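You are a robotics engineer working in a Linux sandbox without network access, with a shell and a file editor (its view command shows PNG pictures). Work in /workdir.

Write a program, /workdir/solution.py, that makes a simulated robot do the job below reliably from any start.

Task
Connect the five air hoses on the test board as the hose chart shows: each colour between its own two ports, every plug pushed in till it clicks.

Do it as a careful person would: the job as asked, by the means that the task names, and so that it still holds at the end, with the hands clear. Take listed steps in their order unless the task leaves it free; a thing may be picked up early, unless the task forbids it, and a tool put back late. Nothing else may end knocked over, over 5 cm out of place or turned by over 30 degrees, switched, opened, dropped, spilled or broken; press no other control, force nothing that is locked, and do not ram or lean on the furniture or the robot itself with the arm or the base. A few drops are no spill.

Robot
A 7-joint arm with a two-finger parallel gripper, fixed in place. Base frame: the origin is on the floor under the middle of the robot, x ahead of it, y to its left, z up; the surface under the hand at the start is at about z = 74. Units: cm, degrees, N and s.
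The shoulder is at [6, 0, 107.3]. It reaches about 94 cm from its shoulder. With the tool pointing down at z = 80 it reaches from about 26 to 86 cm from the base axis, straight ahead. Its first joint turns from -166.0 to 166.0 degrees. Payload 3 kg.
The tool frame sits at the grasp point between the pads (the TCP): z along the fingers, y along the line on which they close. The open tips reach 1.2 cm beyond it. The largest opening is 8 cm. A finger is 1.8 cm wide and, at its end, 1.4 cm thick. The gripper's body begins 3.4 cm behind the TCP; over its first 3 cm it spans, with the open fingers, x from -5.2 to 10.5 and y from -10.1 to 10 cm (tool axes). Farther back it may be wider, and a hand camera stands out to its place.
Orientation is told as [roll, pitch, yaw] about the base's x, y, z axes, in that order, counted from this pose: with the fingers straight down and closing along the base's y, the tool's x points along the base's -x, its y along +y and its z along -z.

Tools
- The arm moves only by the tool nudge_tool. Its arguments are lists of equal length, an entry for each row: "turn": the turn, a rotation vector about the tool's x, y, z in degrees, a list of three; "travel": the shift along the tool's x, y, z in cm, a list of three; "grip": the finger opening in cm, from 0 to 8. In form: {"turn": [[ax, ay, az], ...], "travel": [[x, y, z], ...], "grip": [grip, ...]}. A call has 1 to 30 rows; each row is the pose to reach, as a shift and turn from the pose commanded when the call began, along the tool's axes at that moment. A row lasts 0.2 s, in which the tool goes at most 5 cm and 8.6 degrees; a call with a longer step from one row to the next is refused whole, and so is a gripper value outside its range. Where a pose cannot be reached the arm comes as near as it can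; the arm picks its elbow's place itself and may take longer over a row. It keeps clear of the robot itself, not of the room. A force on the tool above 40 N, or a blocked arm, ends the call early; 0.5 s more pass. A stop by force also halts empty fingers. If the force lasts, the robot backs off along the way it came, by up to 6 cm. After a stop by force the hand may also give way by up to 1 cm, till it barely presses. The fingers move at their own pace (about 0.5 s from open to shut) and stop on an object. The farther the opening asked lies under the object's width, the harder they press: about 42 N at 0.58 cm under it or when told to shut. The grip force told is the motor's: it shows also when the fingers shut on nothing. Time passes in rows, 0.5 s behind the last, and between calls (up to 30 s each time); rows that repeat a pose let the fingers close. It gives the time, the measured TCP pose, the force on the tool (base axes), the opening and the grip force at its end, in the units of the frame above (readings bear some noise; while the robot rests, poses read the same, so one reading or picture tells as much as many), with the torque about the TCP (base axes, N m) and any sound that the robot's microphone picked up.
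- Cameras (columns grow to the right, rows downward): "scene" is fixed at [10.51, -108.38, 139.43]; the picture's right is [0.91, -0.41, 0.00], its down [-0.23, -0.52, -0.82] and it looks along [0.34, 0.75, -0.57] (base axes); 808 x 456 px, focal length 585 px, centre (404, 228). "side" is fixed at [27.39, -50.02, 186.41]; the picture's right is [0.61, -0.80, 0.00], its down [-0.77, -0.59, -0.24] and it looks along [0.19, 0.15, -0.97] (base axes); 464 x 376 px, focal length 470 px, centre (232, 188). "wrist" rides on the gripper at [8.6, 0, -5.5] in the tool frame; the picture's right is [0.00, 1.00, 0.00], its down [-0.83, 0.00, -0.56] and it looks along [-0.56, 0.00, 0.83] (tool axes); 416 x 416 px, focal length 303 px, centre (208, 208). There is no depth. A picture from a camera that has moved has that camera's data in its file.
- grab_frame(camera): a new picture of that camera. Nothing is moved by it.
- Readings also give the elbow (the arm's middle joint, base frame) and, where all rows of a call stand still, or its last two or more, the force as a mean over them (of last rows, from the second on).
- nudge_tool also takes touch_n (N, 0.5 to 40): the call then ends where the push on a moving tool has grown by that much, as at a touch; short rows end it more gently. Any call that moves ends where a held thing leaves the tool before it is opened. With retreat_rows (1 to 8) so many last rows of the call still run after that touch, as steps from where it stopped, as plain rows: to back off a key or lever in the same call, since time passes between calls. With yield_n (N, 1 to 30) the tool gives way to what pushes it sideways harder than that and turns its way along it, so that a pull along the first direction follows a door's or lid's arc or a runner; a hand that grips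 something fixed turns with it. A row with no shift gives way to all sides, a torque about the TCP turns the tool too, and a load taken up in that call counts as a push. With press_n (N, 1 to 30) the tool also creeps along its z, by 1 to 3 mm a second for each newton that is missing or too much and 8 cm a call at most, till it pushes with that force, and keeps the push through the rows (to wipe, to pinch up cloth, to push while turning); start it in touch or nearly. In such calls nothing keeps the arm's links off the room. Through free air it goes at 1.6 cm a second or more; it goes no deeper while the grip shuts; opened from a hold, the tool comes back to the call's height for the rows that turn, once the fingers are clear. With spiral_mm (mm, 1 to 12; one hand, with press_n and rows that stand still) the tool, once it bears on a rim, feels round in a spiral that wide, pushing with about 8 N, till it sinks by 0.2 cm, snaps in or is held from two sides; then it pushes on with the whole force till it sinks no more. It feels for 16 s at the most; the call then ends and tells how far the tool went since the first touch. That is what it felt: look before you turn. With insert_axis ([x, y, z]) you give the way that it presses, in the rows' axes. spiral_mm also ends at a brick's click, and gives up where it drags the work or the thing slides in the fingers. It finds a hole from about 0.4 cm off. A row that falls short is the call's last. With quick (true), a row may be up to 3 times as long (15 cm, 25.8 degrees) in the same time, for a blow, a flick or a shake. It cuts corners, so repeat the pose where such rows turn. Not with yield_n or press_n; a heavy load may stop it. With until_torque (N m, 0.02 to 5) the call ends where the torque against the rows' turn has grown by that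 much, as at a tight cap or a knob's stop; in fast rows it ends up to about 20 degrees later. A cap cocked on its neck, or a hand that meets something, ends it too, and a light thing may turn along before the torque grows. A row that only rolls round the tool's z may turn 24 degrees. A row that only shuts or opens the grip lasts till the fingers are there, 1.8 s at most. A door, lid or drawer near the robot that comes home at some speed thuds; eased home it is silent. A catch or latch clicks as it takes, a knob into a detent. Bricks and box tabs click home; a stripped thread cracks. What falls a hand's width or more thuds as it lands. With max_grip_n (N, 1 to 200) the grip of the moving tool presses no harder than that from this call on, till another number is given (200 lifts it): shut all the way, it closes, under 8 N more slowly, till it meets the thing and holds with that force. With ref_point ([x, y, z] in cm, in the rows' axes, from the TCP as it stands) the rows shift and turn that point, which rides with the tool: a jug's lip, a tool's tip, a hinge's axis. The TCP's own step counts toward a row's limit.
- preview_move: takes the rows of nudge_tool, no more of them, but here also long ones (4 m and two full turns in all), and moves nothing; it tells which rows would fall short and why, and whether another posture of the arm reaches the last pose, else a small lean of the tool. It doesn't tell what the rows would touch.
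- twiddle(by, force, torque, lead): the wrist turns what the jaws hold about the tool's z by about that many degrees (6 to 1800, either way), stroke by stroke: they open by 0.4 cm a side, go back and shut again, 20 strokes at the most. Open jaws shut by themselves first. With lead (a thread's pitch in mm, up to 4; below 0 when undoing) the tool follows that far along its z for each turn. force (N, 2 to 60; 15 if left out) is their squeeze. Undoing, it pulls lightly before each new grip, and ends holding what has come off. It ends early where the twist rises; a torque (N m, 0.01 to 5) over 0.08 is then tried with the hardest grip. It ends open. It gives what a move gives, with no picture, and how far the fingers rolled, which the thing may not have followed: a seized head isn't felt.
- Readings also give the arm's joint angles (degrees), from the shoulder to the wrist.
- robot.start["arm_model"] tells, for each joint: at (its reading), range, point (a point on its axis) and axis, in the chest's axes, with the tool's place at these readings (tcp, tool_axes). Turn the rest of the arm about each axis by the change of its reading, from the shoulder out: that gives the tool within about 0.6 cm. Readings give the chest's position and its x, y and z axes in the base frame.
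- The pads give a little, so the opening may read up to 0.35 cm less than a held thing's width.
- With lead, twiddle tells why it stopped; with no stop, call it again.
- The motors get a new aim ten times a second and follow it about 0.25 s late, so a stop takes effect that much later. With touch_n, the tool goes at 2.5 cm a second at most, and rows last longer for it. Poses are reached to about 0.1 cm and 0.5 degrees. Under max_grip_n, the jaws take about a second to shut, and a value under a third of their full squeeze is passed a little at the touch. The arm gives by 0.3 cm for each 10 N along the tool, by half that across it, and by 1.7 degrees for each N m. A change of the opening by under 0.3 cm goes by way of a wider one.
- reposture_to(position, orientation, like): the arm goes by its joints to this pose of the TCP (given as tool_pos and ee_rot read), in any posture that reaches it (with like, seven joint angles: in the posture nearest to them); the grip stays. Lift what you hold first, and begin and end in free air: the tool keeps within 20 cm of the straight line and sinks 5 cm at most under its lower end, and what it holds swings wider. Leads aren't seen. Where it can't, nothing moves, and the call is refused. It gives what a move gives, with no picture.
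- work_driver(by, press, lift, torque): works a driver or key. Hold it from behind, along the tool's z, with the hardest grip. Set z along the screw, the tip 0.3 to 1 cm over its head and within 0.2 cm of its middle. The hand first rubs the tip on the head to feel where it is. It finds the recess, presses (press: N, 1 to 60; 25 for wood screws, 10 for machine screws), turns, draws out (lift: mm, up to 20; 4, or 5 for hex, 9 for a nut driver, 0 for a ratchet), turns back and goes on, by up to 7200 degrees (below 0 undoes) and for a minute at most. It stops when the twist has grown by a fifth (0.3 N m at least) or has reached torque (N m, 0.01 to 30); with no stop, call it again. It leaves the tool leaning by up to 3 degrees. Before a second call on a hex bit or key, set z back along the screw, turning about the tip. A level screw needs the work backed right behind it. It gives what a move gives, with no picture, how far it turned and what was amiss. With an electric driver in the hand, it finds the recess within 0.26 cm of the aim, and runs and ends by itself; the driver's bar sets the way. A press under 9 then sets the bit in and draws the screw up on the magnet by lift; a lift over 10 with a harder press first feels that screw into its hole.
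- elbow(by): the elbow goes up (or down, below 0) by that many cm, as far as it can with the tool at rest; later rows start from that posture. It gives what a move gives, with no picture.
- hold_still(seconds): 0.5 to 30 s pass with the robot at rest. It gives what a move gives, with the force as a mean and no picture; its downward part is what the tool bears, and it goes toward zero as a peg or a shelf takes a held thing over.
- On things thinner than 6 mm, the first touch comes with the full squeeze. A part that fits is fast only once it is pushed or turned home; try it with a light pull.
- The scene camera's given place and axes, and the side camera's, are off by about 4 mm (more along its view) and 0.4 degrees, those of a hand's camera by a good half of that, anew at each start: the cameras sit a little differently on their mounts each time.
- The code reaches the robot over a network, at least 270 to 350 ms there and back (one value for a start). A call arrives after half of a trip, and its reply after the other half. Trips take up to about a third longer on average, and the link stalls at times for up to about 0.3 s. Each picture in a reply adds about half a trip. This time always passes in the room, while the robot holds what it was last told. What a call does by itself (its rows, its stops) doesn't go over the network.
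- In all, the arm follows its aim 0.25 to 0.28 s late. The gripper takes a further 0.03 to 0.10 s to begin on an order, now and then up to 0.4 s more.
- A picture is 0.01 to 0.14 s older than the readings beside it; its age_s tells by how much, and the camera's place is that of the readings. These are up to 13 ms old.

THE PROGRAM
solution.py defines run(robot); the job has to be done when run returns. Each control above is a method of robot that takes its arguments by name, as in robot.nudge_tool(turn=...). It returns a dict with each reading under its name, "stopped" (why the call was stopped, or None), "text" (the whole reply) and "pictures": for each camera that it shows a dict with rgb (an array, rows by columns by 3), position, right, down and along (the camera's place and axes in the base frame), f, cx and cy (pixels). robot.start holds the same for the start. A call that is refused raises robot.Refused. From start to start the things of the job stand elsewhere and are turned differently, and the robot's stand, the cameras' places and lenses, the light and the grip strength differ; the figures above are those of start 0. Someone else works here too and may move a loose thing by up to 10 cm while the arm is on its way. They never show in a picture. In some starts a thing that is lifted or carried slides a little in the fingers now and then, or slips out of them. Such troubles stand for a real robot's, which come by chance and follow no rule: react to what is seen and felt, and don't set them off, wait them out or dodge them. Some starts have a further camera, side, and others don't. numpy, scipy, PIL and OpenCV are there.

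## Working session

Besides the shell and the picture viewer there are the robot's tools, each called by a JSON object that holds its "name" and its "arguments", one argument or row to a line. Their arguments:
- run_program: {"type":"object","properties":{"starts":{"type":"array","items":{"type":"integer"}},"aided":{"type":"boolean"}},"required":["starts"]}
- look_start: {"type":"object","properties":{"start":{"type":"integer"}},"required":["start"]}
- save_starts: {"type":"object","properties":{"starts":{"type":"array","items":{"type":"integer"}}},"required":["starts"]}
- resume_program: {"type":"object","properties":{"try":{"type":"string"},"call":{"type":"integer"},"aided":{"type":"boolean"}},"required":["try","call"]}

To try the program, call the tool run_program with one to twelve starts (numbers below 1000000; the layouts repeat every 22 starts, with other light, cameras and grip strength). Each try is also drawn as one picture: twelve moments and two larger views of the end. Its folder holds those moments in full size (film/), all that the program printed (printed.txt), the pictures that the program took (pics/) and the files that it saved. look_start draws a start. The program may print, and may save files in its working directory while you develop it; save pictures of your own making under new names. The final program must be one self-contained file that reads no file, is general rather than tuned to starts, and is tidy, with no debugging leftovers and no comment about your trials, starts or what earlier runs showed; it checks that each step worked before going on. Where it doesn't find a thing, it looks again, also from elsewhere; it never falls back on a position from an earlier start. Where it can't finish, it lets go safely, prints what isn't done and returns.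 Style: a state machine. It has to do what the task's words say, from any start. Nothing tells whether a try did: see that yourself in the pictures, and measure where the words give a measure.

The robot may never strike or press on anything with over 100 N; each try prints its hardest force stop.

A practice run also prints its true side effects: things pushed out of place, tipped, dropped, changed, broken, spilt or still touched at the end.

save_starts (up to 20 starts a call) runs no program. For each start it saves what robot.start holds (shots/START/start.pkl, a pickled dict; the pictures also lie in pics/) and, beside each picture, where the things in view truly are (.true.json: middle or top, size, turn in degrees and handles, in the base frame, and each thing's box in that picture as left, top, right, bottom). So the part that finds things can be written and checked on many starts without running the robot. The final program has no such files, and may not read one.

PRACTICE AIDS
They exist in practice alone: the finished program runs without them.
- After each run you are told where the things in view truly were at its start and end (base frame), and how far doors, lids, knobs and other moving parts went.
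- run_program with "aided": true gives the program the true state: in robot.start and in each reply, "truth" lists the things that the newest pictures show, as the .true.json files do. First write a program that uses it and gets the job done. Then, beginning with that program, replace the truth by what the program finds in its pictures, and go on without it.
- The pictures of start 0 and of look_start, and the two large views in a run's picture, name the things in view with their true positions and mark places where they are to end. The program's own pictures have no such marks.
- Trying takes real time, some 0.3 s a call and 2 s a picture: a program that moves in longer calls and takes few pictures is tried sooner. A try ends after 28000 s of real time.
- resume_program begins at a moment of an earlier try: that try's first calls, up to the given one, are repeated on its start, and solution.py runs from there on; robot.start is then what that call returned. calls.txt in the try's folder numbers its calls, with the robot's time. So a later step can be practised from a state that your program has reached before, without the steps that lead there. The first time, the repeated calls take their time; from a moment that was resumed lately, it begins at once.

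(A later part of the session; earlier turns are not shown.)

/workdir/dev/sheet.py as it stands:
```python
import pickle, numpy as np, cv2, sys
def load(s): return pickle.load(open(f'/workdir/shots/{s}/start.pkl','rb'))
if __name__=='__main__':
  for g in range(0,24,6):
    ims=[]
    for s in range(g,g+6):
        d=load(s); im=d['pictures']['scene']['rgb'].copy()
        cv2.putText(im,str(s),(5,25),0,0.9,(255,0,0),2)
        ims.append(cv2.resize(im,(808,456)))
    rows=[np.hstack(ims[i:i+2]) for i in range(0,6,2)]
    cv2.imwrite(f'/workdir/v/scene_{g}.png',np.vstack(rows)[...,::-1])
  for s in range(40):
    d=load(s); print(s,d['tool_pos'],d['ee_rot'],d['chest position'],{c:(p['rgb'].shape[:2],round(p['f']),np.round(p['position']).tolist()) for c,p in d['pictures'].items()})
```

View /workdir/v/scene_0.png

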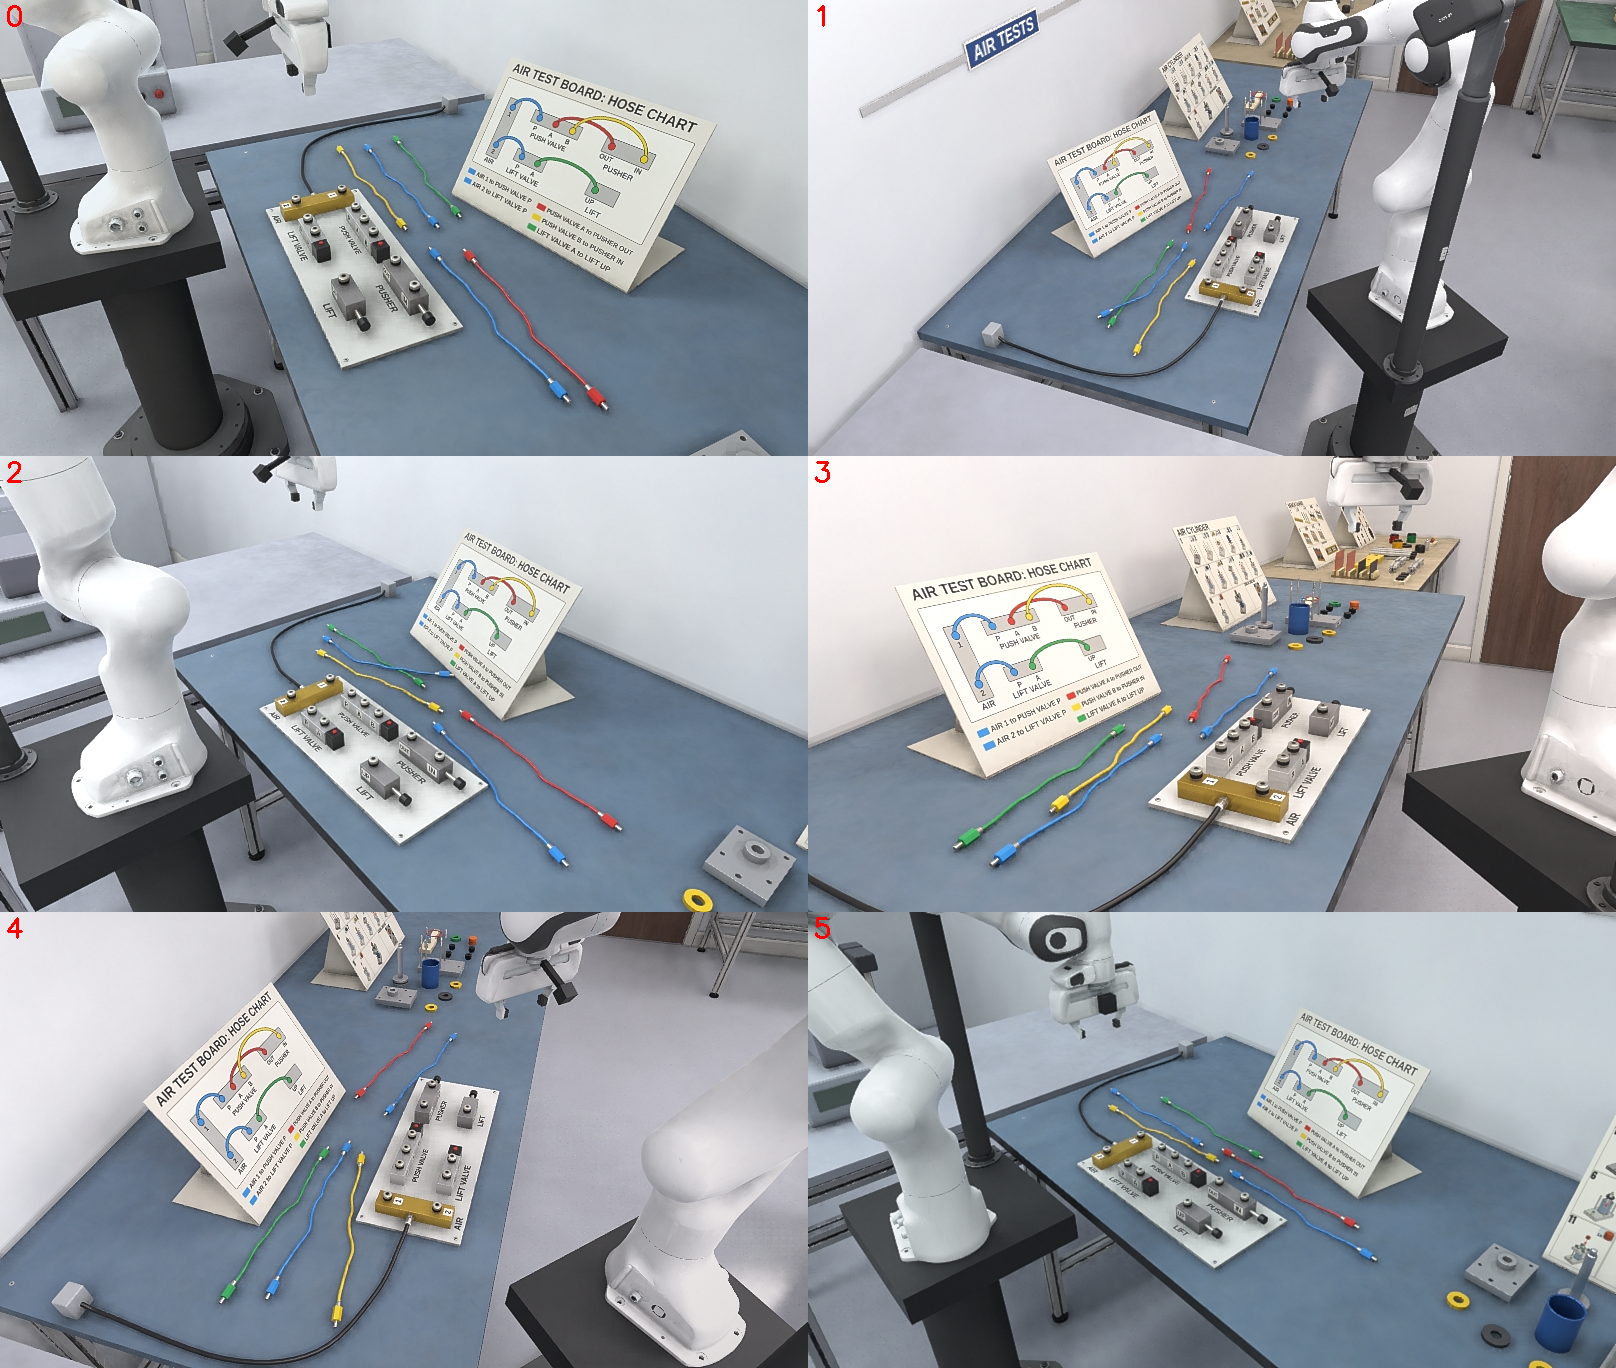

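View /workdir/v/scene_6.png

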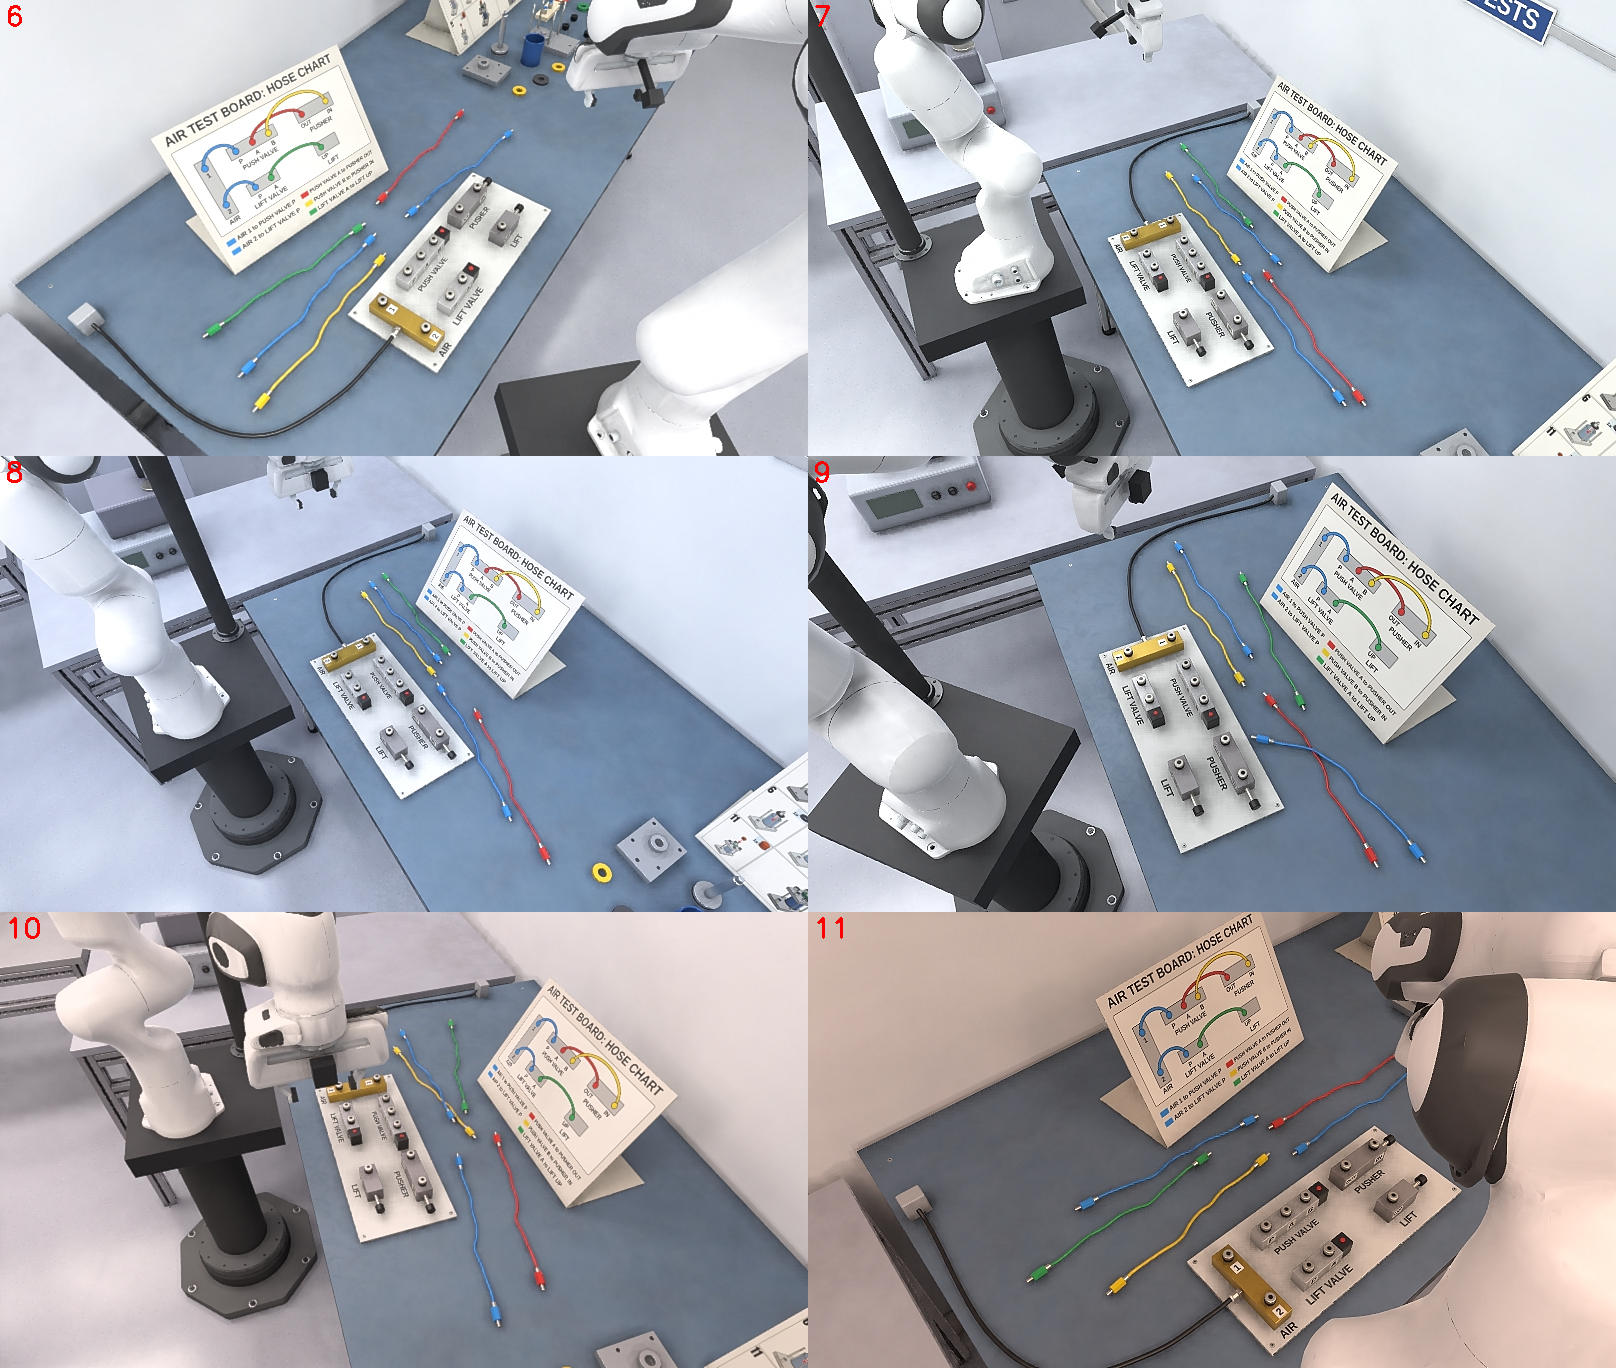

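View /workdir/v/scene_12.png

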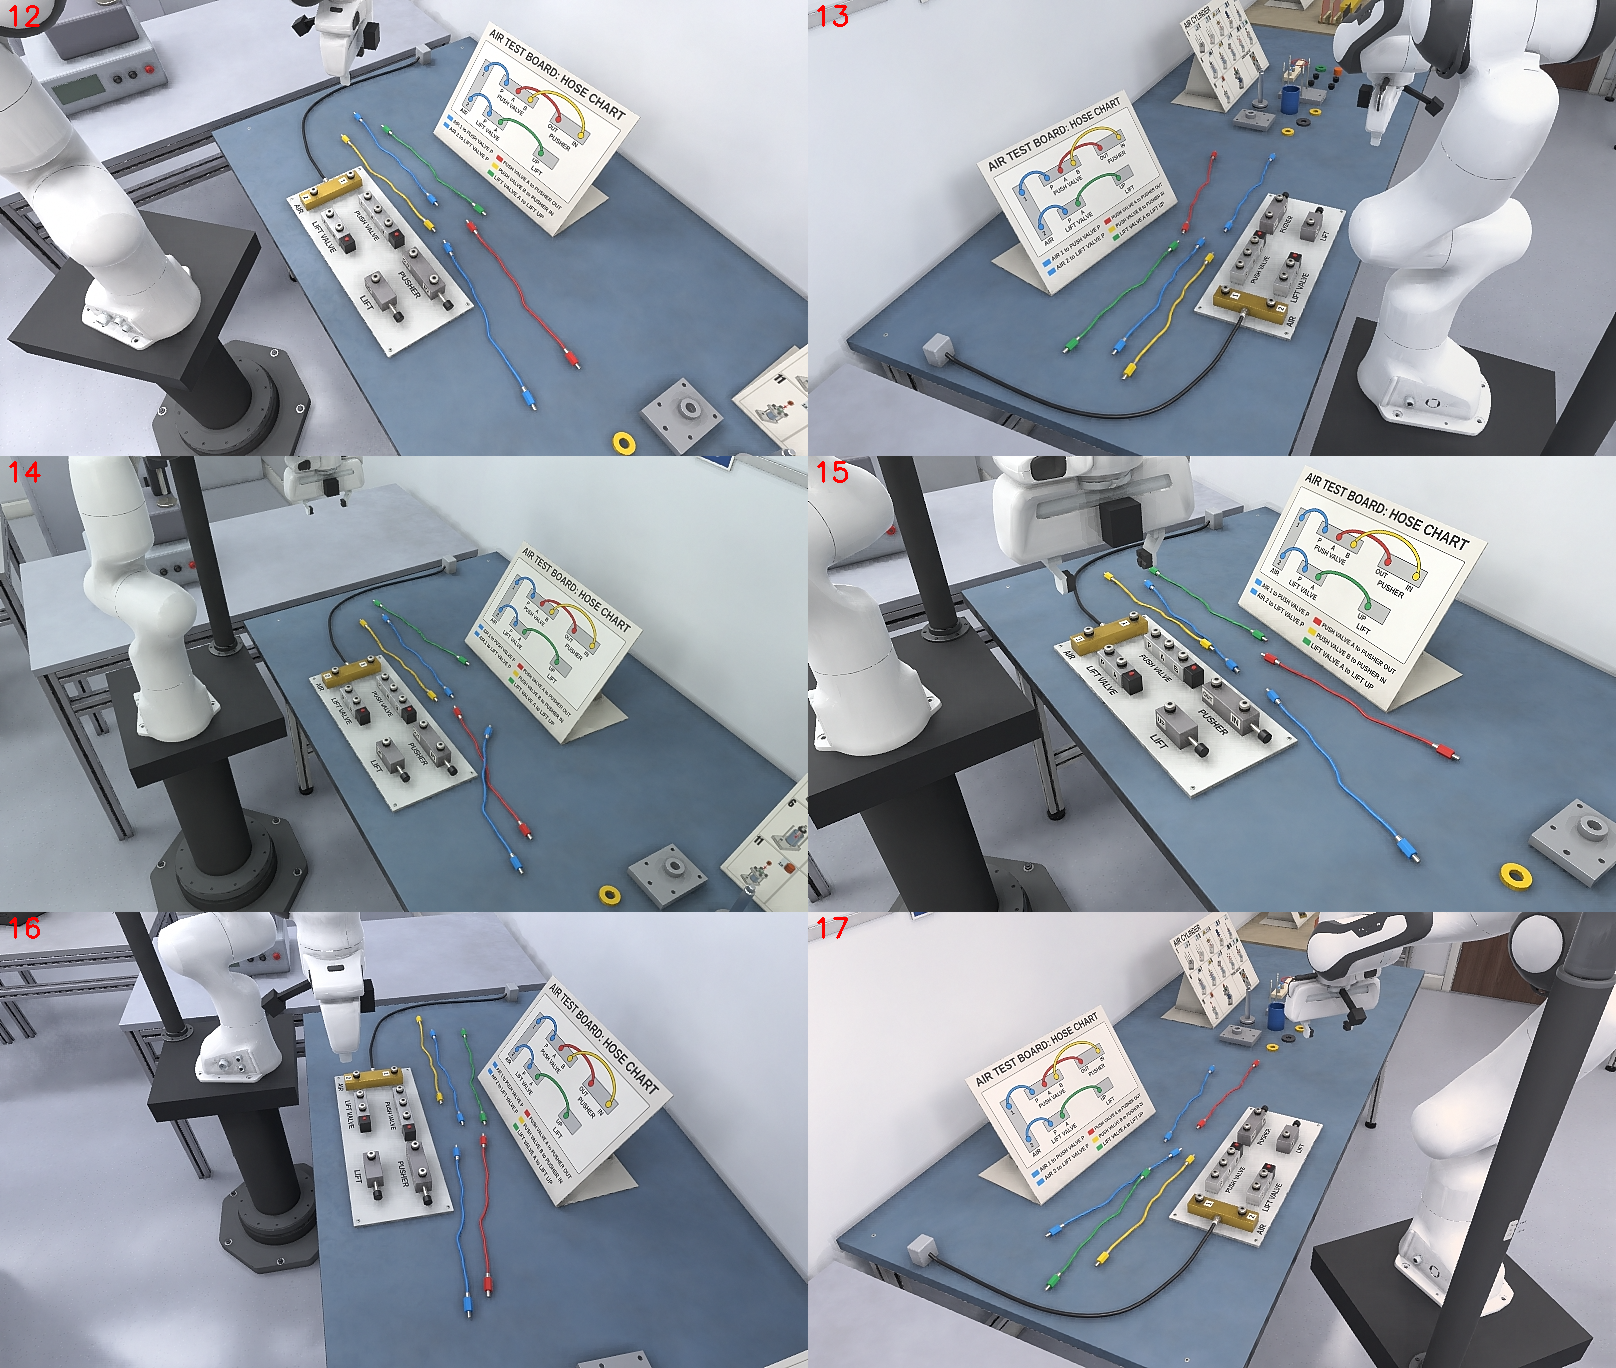

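View /workdir/v/scene_18.png

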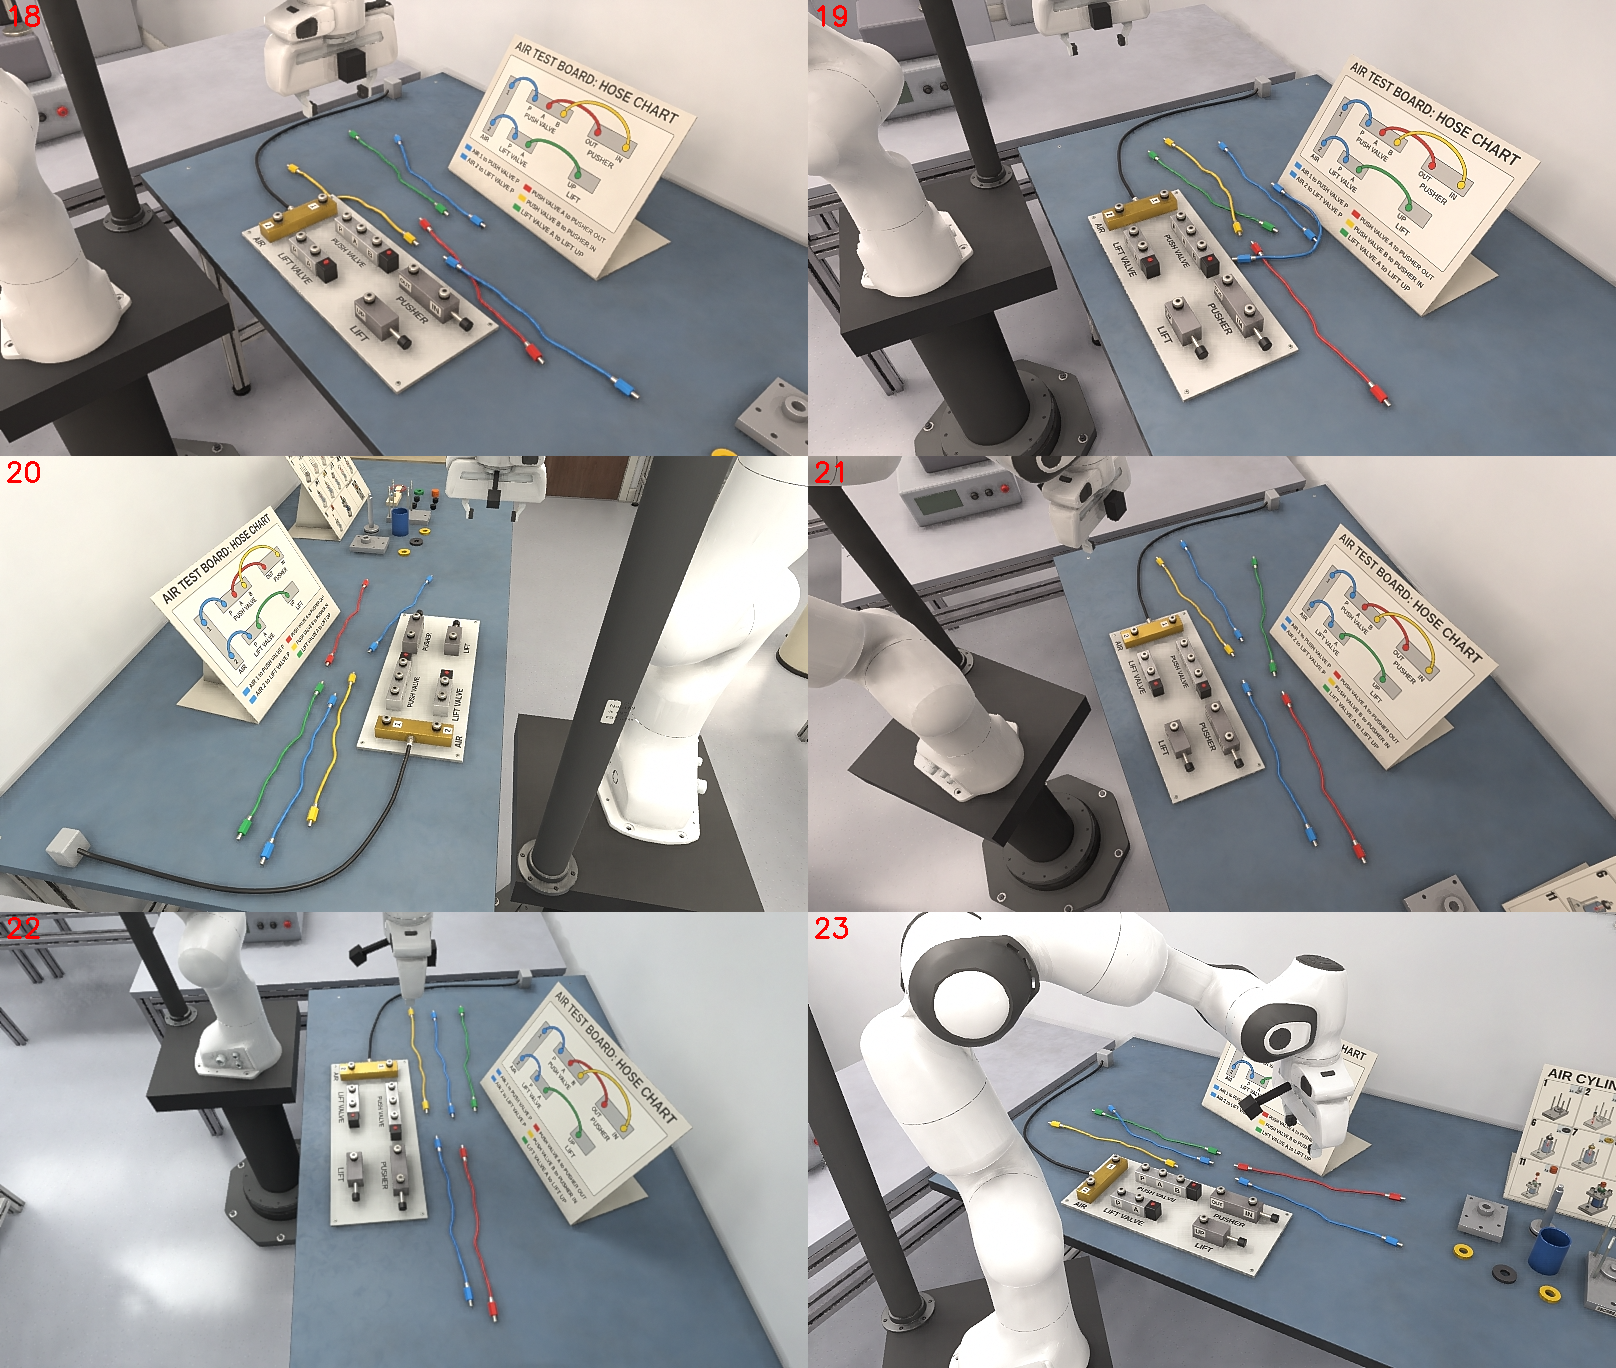

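```bash
cd /workdir; cat > dev/t1.py <<'E'
import json, numpy as np
names=set()
for s in range(40):
    T={}
    for c in ['scene','wrist','side']:
        for t in json.load(open(f'shots/{s}/pics/000_{c}.true.json'))['things']:
            names.add(t['name']); T[(t['name'],tuple(t['centre']))]=t
    P=[t for t in T.values() if 'plug' in t['name']]
    print(s,' '.join('%s(%.0f,%.0f,%.1f r%.0f)'%(t['name'][0],*t['centre'],np.hypot(t['centre'][0]-6,t['centre'][1])) for t in P))
print(names)
E
python3 dev/t1.py; python3 -c "
import cv2
from dev.sheet import load
a=load(0)['pictures']['wrist']['rgb']; b=load(22)['pictures']['wrist']['rgb']
import numpy as np
cv2.imwrite('v/a.png',cv2.resize(np.hstack([a,b]),None,fx=2,fy=2,interpolation=cv2.INTER_CUBIC)[...,::-1])"
```

```text
0 b(51,-34,74.6 r56) b(52,-69,74.6 r83) b(56,10,74.6 r51) b(56,-25,74.6 r55) r(56,-37,74.6 r63) r(56,-72,74.6 r88) y(49,12,74.6 r45) y(50,-23,74.6 r49) g(64,12,74.6 r59) g(61,-23,74.6 r60)
1 b(53,34,74.6 r58) b(75,7,74.6 r70) b(30,73,74.7 r77) b(47,44,74.6 r60) r(55,39,74.6 r63) r(83,19,74.6 r80) y(15,70,74.6 r71) y(39,45,74.6 r56) g(27,73,74.7 r76) g(50,47,74.6 r65)
2 b(51,-25,74.6 r51) b(43,-59,74.6 r70) b(54,20,74.6 r52) b(66,-12,74.7 r61) r(58,-26,74.6 r58) r(55,-61,74.6 r78) y(49,15,74.6 r46) y(55,-20,74.6 r53) g(58,24,74.6 r58) g(59,-10,74.7 r54)
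3 b(39,45,74.6 r56) b(64,21,74.6 r62) b(14,79,74.6 r79) b(39,54,74.6 r63) r(46,45,74.6 r60) r(76,27,74.6 r75) y(23,71,74.6 r73) y(50,49,74.6 r66) g(19,83,74.6 r84) g(44,59,74.6 r70)
4 b(66,19,74.6 r63) b(85,-11,74.6 r80) b(35,57,74.6 r64) b(60,32,74.6 r63) r(75,22,74.6 r72) r(93,-8,74.6 r87) y(25,49,74.6 r53) y(55,31,74.6 r58) g(38,64,74.6 r71) g(60,37,74.6 r66)
5 b(29,55,74.6 r60) b(64,55,74.6 r80) b(-22,58,74.6 r65) b(13,58,74.6 r58) r(22,60,74.6 r62) r(56,60,74.6 r79) y(-14,53,74.6 r56) y(21,56,74.6 r58) g(-8,66,74.6 r67) g(26,64,74.6 r67)
6 b(57,30,74.6 r59) b(78,2,74.6 r72) b(26,64,74.6 r68) b(51,40,74.6 r60) r(62,35,74.6 r66) r(87,12,74.6 r82) y(20,62,74.6 r64) y(45,38,74.6 r55) g(35,71,74.6 r76) g(54,42,74.6 r64)
7 b(51,-28,74.6 r53) b(52,-63,74.6 r78) b(56,8,74.6 r50) b(60,-26,74.6 r60) r(55,-30,74.6 r58) r(56,-64,74.6 r81) y(50,13,74.6 r45) y(51,-22,74.6 r50) g(58,22,74.6 r57) g(60,-12,74.6 r55)
8 b(33,56,74.6 r62) b(67,49,74.6 r78) b(-11,61,74.6 r63) b(24,61,74.6 r64) r(44,59,74.6 r70) r(78,50,74.6 r87) y(-8,57,74.6 r58) y(27,57,74.6 r61) g(-12,66,74.6 r69) g(23,65,74.6 r67)
9 b(51,32,74.7 r56) b(83,21,74.6 r80) b(16,74,74.6 r75) b(42,51,74.6 r62) r(50,41,74.6 r60) r(76,18,74.6 r72) y(17,68,74.6 r68) y(43,44,74.6 r57) g(34,70,74.6 r76) g(56,43,74.6 r66)
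10 b(39,57,74.6 r66) b(73,50,74.6 r84) b(-9,60,74.6 r62) b(25,61,74.7 r64) r(36,68,74.6 r74) r(70,61,74.6 r88) y(-2,56,74.6 r56) y(32,63,74.6 r68) g(-10,74,74.6 r76) g(24,65,74.6 r67)
11 b(52,-32,74.6 r56) b(52,-67,74.6 r81) b(66,5,74.6 r61) b(63,-30,74.6 r64) r(59,-34,74.6 r63) r(57,-68,74.6 r85) y(50,9,74.6 r45) y(54,-25,74.6 r54) g(60,18,74.6 r57) g(61,-17,74.6 r58)
12 b(59,26,74.6 r59) b(78,-3,74.6 r72) b(28,63,74.6 r67) b(53,39,74.6 r61) r(63,33,74.6 r66) r(86,6,74.6 r80) y(28,54,74.6 r58) y(54,31,74.6 r57) g(37,60,74.6 r68) g(64,38,74.6 r70)
13 b(51,-30,74.6 r54) b(52,-65,74.6 r80) b(55,13,74.6 r51) b(54,-22,74.6 r53) r(60,-26,74.6 r60) r(67,-60,74.6 r85) y(51,17,74.6 r48) y(50,-18,74.6 r48) g(64,16,74.6 r60) g(59,-19,74.6 r56)
14 b(43,60,74.7 r71) b(74,46,74.6 r82) b(-8,60,74.6 r61) b(27,59,74.6 r63) r(34,58,74.6 r64) r(68,52,74.6 r81) y(-8,53,74.6 r55) y(26,55,74.6 r59) g(-15,61,74.6 r65) g(18,69,74.6 r70)
15 b(37,56,74.6 r63) b(71,49,74.6 r82) b(-9,59,74.6 r60) b(26,55,74.6 r59) r(28,62,74.6 r66) r(62,68,74.6 r88) y(-17,53,74.6 r58) y(18,55,74.6 r56) g(-14,63,74.6 r66) g(21,65,74.6 r67)
16 b(51,-43,74.6 r62) b(44,-77,74.6 r86) b(56,2,74.6 r50) b(55,-32,74.6 r58) r(58,-40,74.6 r66) r(48,-74,74.6 r85) y(53,10,74.6 r48) y(51,-24,74.6 r52) g(65,1,74.6 r59) g(60,-33,74.6 r63)
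17 b(61,37,74.6 r67) b(88,16,74.6 r84) b(38,69,74.6 r76) b(54,38,74.6 r61) r(63,28,74.6 r64) r(87,2,74.6 r81) y(28,61,74.6 r65) y(51,35,74.6 r57) g(25,71,74.6 r74) g(49,46,74.7 r64)
18 b(32,56,74.7 r62) b(67,57,74.6 r83) b(-8,75,74.6 r77) b(26,68,74.6 r71) r(21,59,74.6 r61) r(54,52,74.6 r71) y(-12,50,74.7 r53) y(22,55,74.7 r57) g(-16,69,74.6 r72) g(19,65,74.6 r66)
19 b(16,71,74.7 r71) b(31,54,74.8 r59) b(-4,68,74.6 r68) b(31,68,74.6 r73) r(30,57,74.6 r62) r(64,58,74.6 r82) y(-11,57,74.7 r59) y(23,57,74.7 r59) g(-8,52,74.6 r53) g(25,62,74.6 r65)
20 b(32,55,74.6 r61) b(66,47,74.6 r76) b(-22,60,74.6 r66) b(13,60,74.6 r60) r(26,64,74.6 r67) r(61,64,74.6 r84) y(-14,55,74.6 r58) y(20,57,74.6 r59) g(-19,65,74.6 r69) g(16,63,74.6 r64)
21 b(49,37,74.6 r57) b(72,11,74.6 r67) b(16,74,74.6 r75) b(42,51,74.6 r62) r(58,38,74.6 r64) r(81,12,74.6 r76) y(13,66,74.6 r66) y(42,46,74.6 r58) g(37,76,74.6 r82) g(53,45,74.6 r65)
22 b(51,-34,74.6 r56) b(52,-69,74.6 r83) b(56,10,74.6 r51) b(56,-25,74.6 r55) r(56,-37,74.6 r63) r(56,-72,74.6 r88) y(49,12,74.6 r45) y(50,-23,74.6 r49) g(64,12,74.6 r59) g(61,-23,74.6 r60)
23 b(53,34,74.6 r58) b(75,7,74.6 r70) b(30,73,74.7 r77) b(47,44,74.6 r60) r(55,39,74.6 r63) r(83,19,74.6 r80) y(15,70,74.6 r71) y(39,45,74.6 r56) g(27,73,74.7 r76) g(50,47,74.6 r65)
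24 b(51,-25,74.6 r51) b(43,-59,74.6 r70) b(54,20,74.6 r52) b(66,-12,74.7 r61) r(58,-26,74.6 r58) r(55,-61,74.6 r78) y(49,15,74.6 r46) y(55,-20,74.6 r53) g(58,24,74.6 r58) g(59,-10,74.7 r54)
25 b(39,45,74.6 r56) b(64,21,74.6 r62) b(14,79,74.6 r79) b(39,54,74.6 r63) r(46,45,74.6 r60) r(76,27,74.6 r75) y(23,71,74.6 r73) y(50,49,74.6 r66) g(19,83,74.6 r84) g(44,59,74.6 r70)
26 b(66,19,74.6 r63) b(85,-11,74.6 r80) b(35,57,74.6 r64) b(60,32,74.6 r63) r(75,22,74.6 r72) r(93,-8,74.6 r87) y(25,49,74.6 r53) y(55,31,74.6 r58) g(38,64,74.6 r71) g(60,37,74.6 r66)
27 b(29,55,74.6 r60) b(64,55,74.6 r80) b(-22,58,74.6 r65) b(13,58,74.6 r58) r(22,60,74.6 r62) r(56,60,74.6 r79) y(-14,53,74.6 r56) y(21,56,74.6 r58) g(-8,66,74.6 r67) g(26,64,74.6 r67)
28 b(57,30,74.6 r59) b(78,2,74.6 r72) b(26,64,74.6 r68) b(51,40,74.6 r60) r(62,35,74.6 r66) r(87,12,74.6 r82) y(20,62,74.6 r64) y(45,38,74.6 r55) g(35,71,74.6 r76) g(54,42,74.6 r64)
29 b(51,-28,74.6 r53) b(52,-63,74.6 r78) b(56,8,74.6 r50) b(60,-26,74.6 r60) r(55,-30,74.6 r58) r(56,-64,74.6 r81) y(50,13,74.6 r45) y(51,-22,74.6 r50) g(58,22,74.6 r57) g(60,-12,74.6 r55)
30 b(33,56,74.6 r62) b(67,49,74.6 r78) b(-11,61,74.6 r63) b(24,61,74.6 r64) r(44,59,74.6 r70) r(78,50,74.6 r87) y(-8,57,74.6 r58) y(27,57,74.6 r61) g(-12,66,74.6 r69) g(23,65,74.6 r67)
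31 b(51,32,74.7 r56) b(83,21,74.6 r80) b(16,74,74.6 r75) b(42,51,74.6 r62) r(50,41,74.6 r60) r(76,18,74.6 r72) y(17,68,74.6 r68) y(43,44,74.6 r57) g(34,70,74.6 r76) g(56,43,74.6 r66)
32 b(39,57,74.6 r66) b(73,50,74.6 r84) b(-9,60,74.6 r62) b(25,61,74.7 r64) r(36,68,74.6 r74) r(70,61,74.6 r88) y(-2,56,74.6 r56) y(32,63,74.6 r68) g(-10,74,74.6 r76) g(24,65,74.6 r67)
33 b(52,-32,74.6 r56) b(52,-67,74.6 r81) b(66,5,74.6 r61) b(63,-30,74.6 r64) r(59,-34,74.6 r63) r(57,-68,74.6 r85) y(50,9,74.6 r45) y(54,-25,74.6 r54) g(60,18,74.6 r57) g(61,-17,74.6 r58)
34 b(59,26,74.6 r59) b(78,-3,74.6 r72) b(28,63,74.6 r67) b(53,39,74.6 r61) r(63,33,74.6 r66) r(86,6,74.6 r80) y(28,54,74.6 r58) y(54,31,74.6 r57) g(37,60,74.6 r68) g(64,38,74.6 r70)
35 b(51,-30,74.6 r54) b(52,-65,74.6 r80) b(55,13,74.6 r51) b(54,-22,74.6 r53) r(60,-26,74.6 r60) r(67,-60,74.6 r85) y(51,17,74.6 r48) y(50,-18,74.6 r48) g(64,16,74.6 r60) g(59,-19,74.6 r56)
36 b(43,60,74.7 r71) b(74,46,74.6 r82) b(-8,60,74.6 r61) b(27,59,74.6 r63) r(34,58,74.6 r64) r(68,52,74.6 r81) y(-8,53,74.6 r55) y(26,55,74.6 r59) g(-15,61,74.6 r65) g(18,69,74.6 r70)
37 b(37,55,74.6 r63) b(71,49,74.6 r82) b(-9,59,74.6 r60) b(26,55,74.6 r59) r(28,62,74.6 r66) r(62,68,74.6 r88) y(-17,53,74.6 r58) y(18,55,74.6 r56) g(-14,63,74.6 r66) g(21,65,74.6 r67)
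38 b(51,-43,74.6 r62) b(44,-77,74.6 r86) b(56,2,74.6 r50) b(55,-32,74.6 r58) r(58,-40,74.6 r66) r(48,-74,74.6 r85) y(53,10,74.6 r48) y(51,-24,74.6 r52) g(65,1,74.6 r59) g(60,-33,74.6 r63)
39 b(61,37,74.6 r67) b(88,16,74.6 r84) b(38,69,74.6 r76) b(54,38,74.6 r61) r(63,28,74.6 r64) r(87,2,74.6 r81) y(28,61,74.6 r65) y(51,35,74.6 r57) g(25,71,74.6 r74) g(49,46,74.7 r64)
{'red hose plug', 'hose chart', 'yellow air hose', 'yellow hose plug', 'buffer ring', 'blue air hose', 'blue hose plug', 'red air hose', 'green air hose', 'green hose plug'}
```

View /workdir/v/a.png

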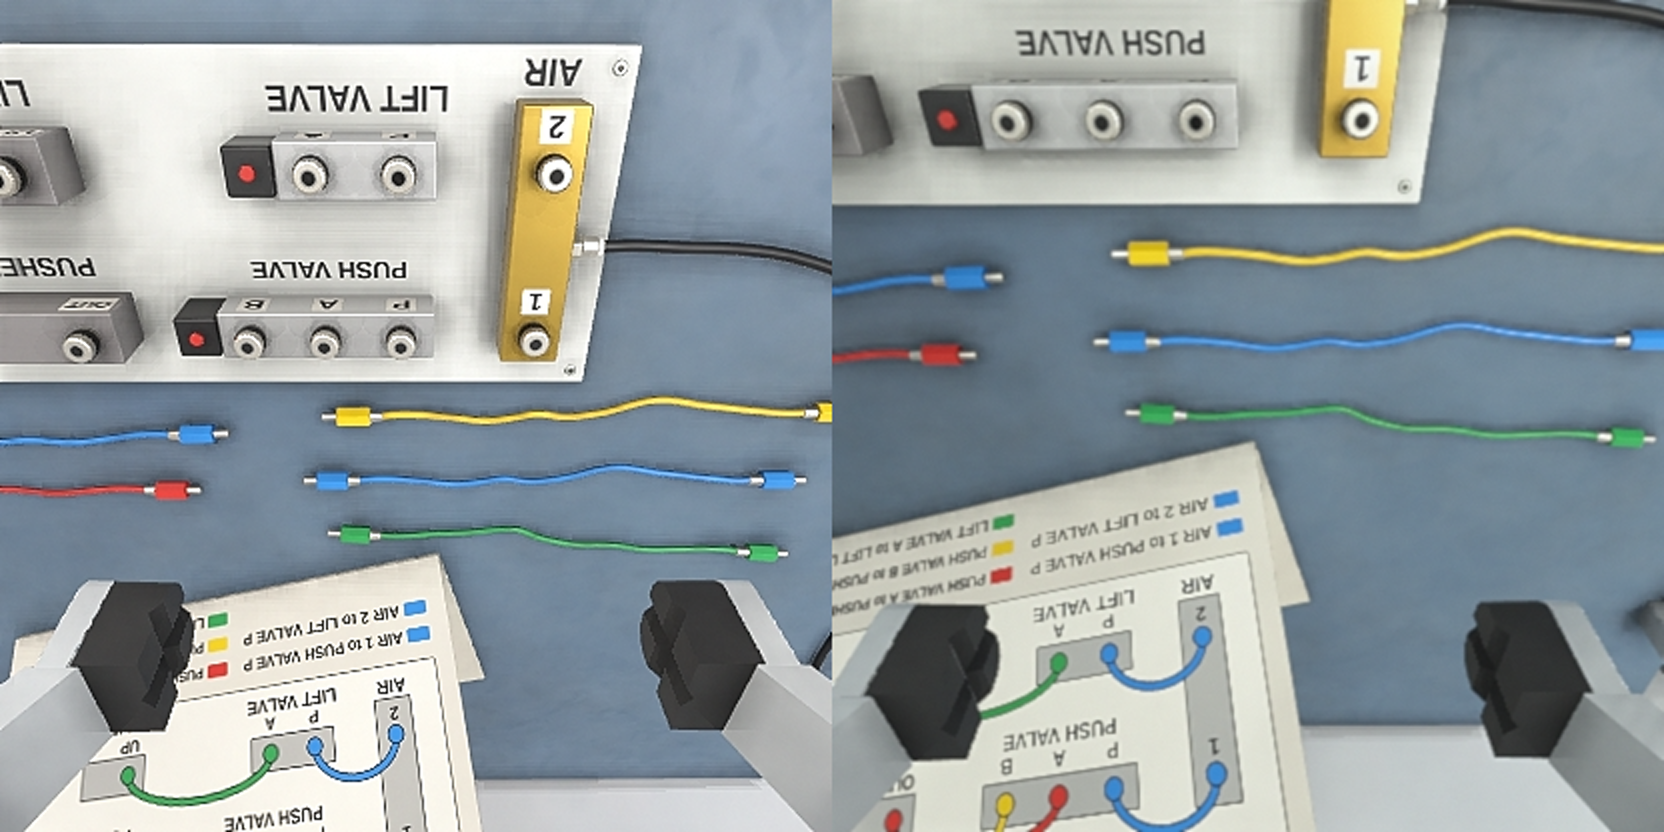

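```bash
cd /workdir
cat > dev/lib0.py <<'E'
import numpy as np, pickle, os, time
from scipy.spatial.transform import Rotation as Rot
R0=np.diag([-1.,1.,-1.])
def unit(v): v=np.asarray(v,float); return v/np.linalg.norm(v)
def rot_of(e): return Rot.from_euler('xyz',e,degrees=True).as_matrix()@R0
def frame(z,y):
    z=unit(z); y=np.asarray(y,float); y=unit(y-z*(y@z)); return np.column_stack([np.cross(y,z),y,z])
class Arm:
    def __init__(s,robot):
        s.r=robot; s.last=robot.start; s.grip=8.0; s.sync(); s.n=0; s.log=[]
    def sync(s):
        s.p=np.array(s.last['tool_pos'],float); s.R=rot_of(s.last['ee_rot'])
    def meas(s): return np.array(s.last['tool_pos'],float), rot_of(s.last['ee_rot'])
    def rows(s,poses,grip=None,verbose=True,**kw):
        if grip is not None: s.grip=grip
        turn=[Rot.from_matrix(s.R.T@R).as_rotvec(degrees=True).tolist() for p,R in poses]
        trav=[(s.R.T@(p-s.p)).tolist() for p,R in poses]
        s.last=s.r.nudge_tool(turn=turn,travel=trav,grip=[s.grip]*len(poses),**kw)
        s.p,s.R=poses[-1]
        p,R=s.meas()
        if verbose: print('t',s.last['time'],'err',np.round(p-s.p,2),np.round(Rot.from_matrix(R@s.R.T).as_rotvec(degrees=True),2),'F',s.last['ft_force'],'w',s.last['gripper_width'],'stop',s.last['stopped'],'q',s.last['joint angles'],list(s.last.get('pictures',{})))
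        if s.last['stopped']: s.sync()
        return s.last
    def move(s,p=None,R=None,v=4.5,w=8,grip=None,hold=0,**kw):
        p=s.p if p is None else np.array(p,float); R=s.R if R is None else R
        rv=Rot.from_matrix(s.R.T@R).as_rotvec()
        n=max(1,int(np.ceil(max(np.linalg.norm(p-s.p)/v,np.degrees(np.linalg.norm(rv))/w))))
        P=[(s.p+(p-s.p)*k/n,s.R@Rot.from_rotvec(rv*k/n).as_matrix()) for k in range(1,n+1)]+[(p,R)]*hold
        for i in range(0,len(P),30):
            o=s.rows(P[i:i+30],grip,**kw)
            if o['stopped']: break
        return o
    def look(s,cam='wrist',tag=''):
        o=s.r.grab_frame(camera=cam); pic=o['pictures'][cam]
        s.log.append((tag,cam,pic,{k:v for k,v in s.last.items() if k!='pictures'}))
        pickle.dump(s.log,open('log.pkl','wb'))
        return pic
E
cat > solution.py <<'E'
import sys; sys.path.insert(0,'/workdir/dev')
from lib0 import *
def run(robot):
    print(os.getcwd(), [m for m in dir(robot) if not m.startswith('_')])
    a=Arm(robot)
    def view(target,dist,az,el,tag):
        # camera looks at target from azimuth az, elevation el
        al=-np.array([np.cos(np.radians(el))*np.cos(np.radians(az)),np.cos(np.radians(el))*np.sin(np.radians(az)),np.sin(np.radians(el))])
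        y=np.array([np.sin(np.radians(az)),-np.cos(np.radians(az)),0])
        dn=np.cross(al,y)
        C=np.column_stack([y,dn,al]); Ct=np.array([[0,1,0],[-0.8263,0,-0.5632],[-0.5632,0,0.8263]]).T
        R=C@Ct.T; p=np.array(target)-al*dist-R@np.array([8.6,0,-5.5])
        a.move(p,R); a.look('wrist',tag)
    o=a.move([40,-20,100]); print(o['text']); print(o.keys())
    view([37,-30,76],42,180,80,'all')
    view([37,-20,76],22,180,75,'a')
    view([37,-30,76],22,180,75,'b')
    view([37,-40,76],22,180,75,'c')
    view([37,-40,76],22,180,50,'d')
    view([37,-20,76],22,180,50,'e')
    view([37,-20,76],22,130,50,'f')
    view([37,-40,76],22,130,50,'g')
    view([49.5,-22.7,74.6],16,180,56,'plug')
    a.move(grip=0,hold=4); a.look('wrist','shut')
    a.move(grip=2,hold=4); a.look('wrist','2')
E
```

```text
(no output)
```

{"name": "run_program", "arguments": {
  "starts": [0]
}}

```text
start 0: the program ran to its end; ended at 29 s after 23 calls; force stops 0; side effects: none; picture: runs/003_start0/film.png
truly, at the start (base frame, cm): blue air hose middle [51.7, -51.4, 74.4]; blue hose plug middle [51.0, -34.0, 74.6], turned 2.0 degrees; blue hose plug middle [52.4, -68.8, 74.6], turned 2.0 degrees; blue air hose middle [55.5, -7.2, 74.4]; blue hose plug middle [55.5, 10.2, 74.6], turned 0.0 degrees; blue hose plug middle [55.5, -24.6, 74.6], turned 0.0 degrees; red air hose middle [56.4, -54.5, 74.4]; red hose plug middle [56.4, -37.1, 74.6], turned 0.0 degrees; red hose plug middle [56.4, -71.9, 74.6], turned 0.0 degrees; yellow air hose middle [49.3, -5.3, 74.4]; yellow hose plug middle [49.1, 12.1, 74.6], turned 1.0 degrees; yellow hose plug middle [49.5, -22.7, 74.6], turned 1.0 degrees; green air hose middle [62.4, -5.8, 74.4]; green hose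 plug middle [63.6, 11.5, 74.6], turned -4.0 degrees; green hose plug middle [61.3, -23.2, 74.6], turned -4.0 degrees
truly, at the end (base frame, cm): blue air hose middle [51.7, -51.4, 74.4]; blue hose plug middle [51.0, -34.0, 74.6], turned 2.0 degrees; blue hose plug middle [52.4, -68.8, 74.6], turned 2.0 degrees; blue air hose middle [55.5, -7.2, 74.4]; blue hose plug middle [55.5, 10.2, 74.6], turned 0.0 degrees; blue hose plug middle [55.5, -24.6, 74.6], turned 0.0 degrees; red air hose middle [56.4, -54.5, 74.4]; red hose plug middle [56.4, -37.1, 74.6], turned 0.0 degrees; red hose plug middle [56.4, -71.9, 74.6], turned 0.0 degrees; yellow air hose middle [49.3, -5.3, 74.4]; yellow hose plug middle [49.1, 12.1, 74.6], turned 1.0 degrees; yellow hose plug middle [49.5, -22.7, 74.6], turned 1.0 degrees; green air hose middle [62.4, -5.8, 74.4]; green hose plug middle [63.6, 11.5, 74.6], turned -4.0 degrees; green hose plug middle [61.3, -23.2, 74.6], turned -4.0 degrees; hose chart middle [78.9, -33.7, 87.3], turned -74.0 degrees
/workdir/runs/003_start0 ['Refused', 'start']
t 1.1 err [ 0.08 -0.05  0.08] [ 0.1  0.2 -0. ] F [0.6, -0.6, 0.6] w 7.99 stop None q [-23.9, -21.1, -6.6, 151.9, -3.2, 49.3, -28.0] []
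time: 1.1
tool_pos: [40.08, -20.05, 100.08]
ee_rot: [0.1, 0.2, 0.0]
ft_force: [0.6, -0.6, 0.6]
moment: [-0.01, -0.02, -0.02]
gripper_width: 7.99
grip_force: 0.1
joint angles: [-23.9, -21.1, -6.6, 151.9, -3.2, 49.3, -28.0]
elbow: [2.3, 0.32, 139.77]
joints allow a turn about the tool's z of: [190.0, -220.0]
chest position: [-0.01, 0.0, 107.31]
chest axes: [[1.0, 0.0, 0.0001], [0.0, 1.0, 0.0], [-0.0001, 0.0, 1.0]]
dict_keys(['stopped', 'text', 'time', 'tool_pos', 'ee_rot', 'ft_force', 'moment', 'gripper_width', 'grip_force', 'joint angles', 'elbow', "joints allow a turn about the tool's z of", 'chest position', 'chest axes', 'pictures'])
t 2.8 err [ 0.07 -0.06  0.01] [ 0.18 -0.28  0.02] F [0.5, 0.6, 0.5] w 7.99 stop None q [-29.5, -11.5, -8.8, 127.0, -16.1, 84.2, -33.4] []
t 5.1 err [ 0.03  0.04 -0.06] [-0.    0.02  0.1 ] F [0.7, 0.1, -0.3] w 7.99 stop None q [-24.1, -1.9, -4.9, 148.9, -12.2, 50.7, -19.9] []
t 7.1 err [ 0.12 -0.07 -0.1 ] [ 0.19 -0.08  0.13] F [-0.6, -0.2, 0.8] w 7.99 stop None q [-29.3, 6.4, -10.4, 138.5, -14.1, 51.1, -29.6] []
t 9.1 err [-0.14 -0.02 -0.16] [ 0.28 -0.08  0.1 ] F [0.4, 0.2, -0.3] w 7.99 stop None q [-34.3, 16.0, -13.8, 125.4, -12.8, 53.0, -39.2] []
t 11.3 err [-0.01 -0.08  0.01] [-0.3   0.02 -0.03] F [1.3, -0.4, 0.0] w 7.99 stop None q [-45.4, 6.6, -11.6, 143.9, 13.2, 26.9, -68.6] []
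t 13.7 err [-0.07 -0.15  0.01] [-0.   -0.08 -0.2 ] F [0.6, -0.3, -0.5] w 7.99 stop None q [-38.5, -15.8, 1.3, 171.7, 11.4, 19.8, -47.6] []
t 16.5 err [-0.06 -0.01 -0.04] [-0.12  0.03 -0.01] F [0.0, 0.1, 0.0] w 7.99 stop None q [-47.2, -18.3, 23.0, 173.5, 14.2, 18.6, 11.9] []
t 19.7 err [-0.05  0.11 -0.03] [-0.12  0.03 -0.01] F [0.0, -0.1, 0.8] w 7.99 stop None q [-63.1, 3.0, 10.4, 150.2, -1.1, 21.1, -1.8] []
t 23.1 err [ 0.01 -0.02 -0.06] [-0.1  -0.18 -0.1 ] F [-0.1, -0.5, 0.6] w 7.99 stop None q [-51.6, 18.8, 21.5, 139.1, -17.0, 24.3, -15.5] []
t 25.8 err [-0.02 -0.01 -0.04] [ 0.    0.12 -0.1 ] F [0.1, -0.6, 0.5] w 0.01 stop None q [-51.6, 18.8, 21.6, 139.0, -16.8, 24.8, -15.6] []
t 28.3 err [-0.02 -0.01 -0.05] [ 0.    0.12 -0.1 ] F [-0.2, 0.2, 0.0] w 1.99 stop None q [-51.6, 18.8, 21.6, 139.0, -16.8, 24.8, -15.6] []
```

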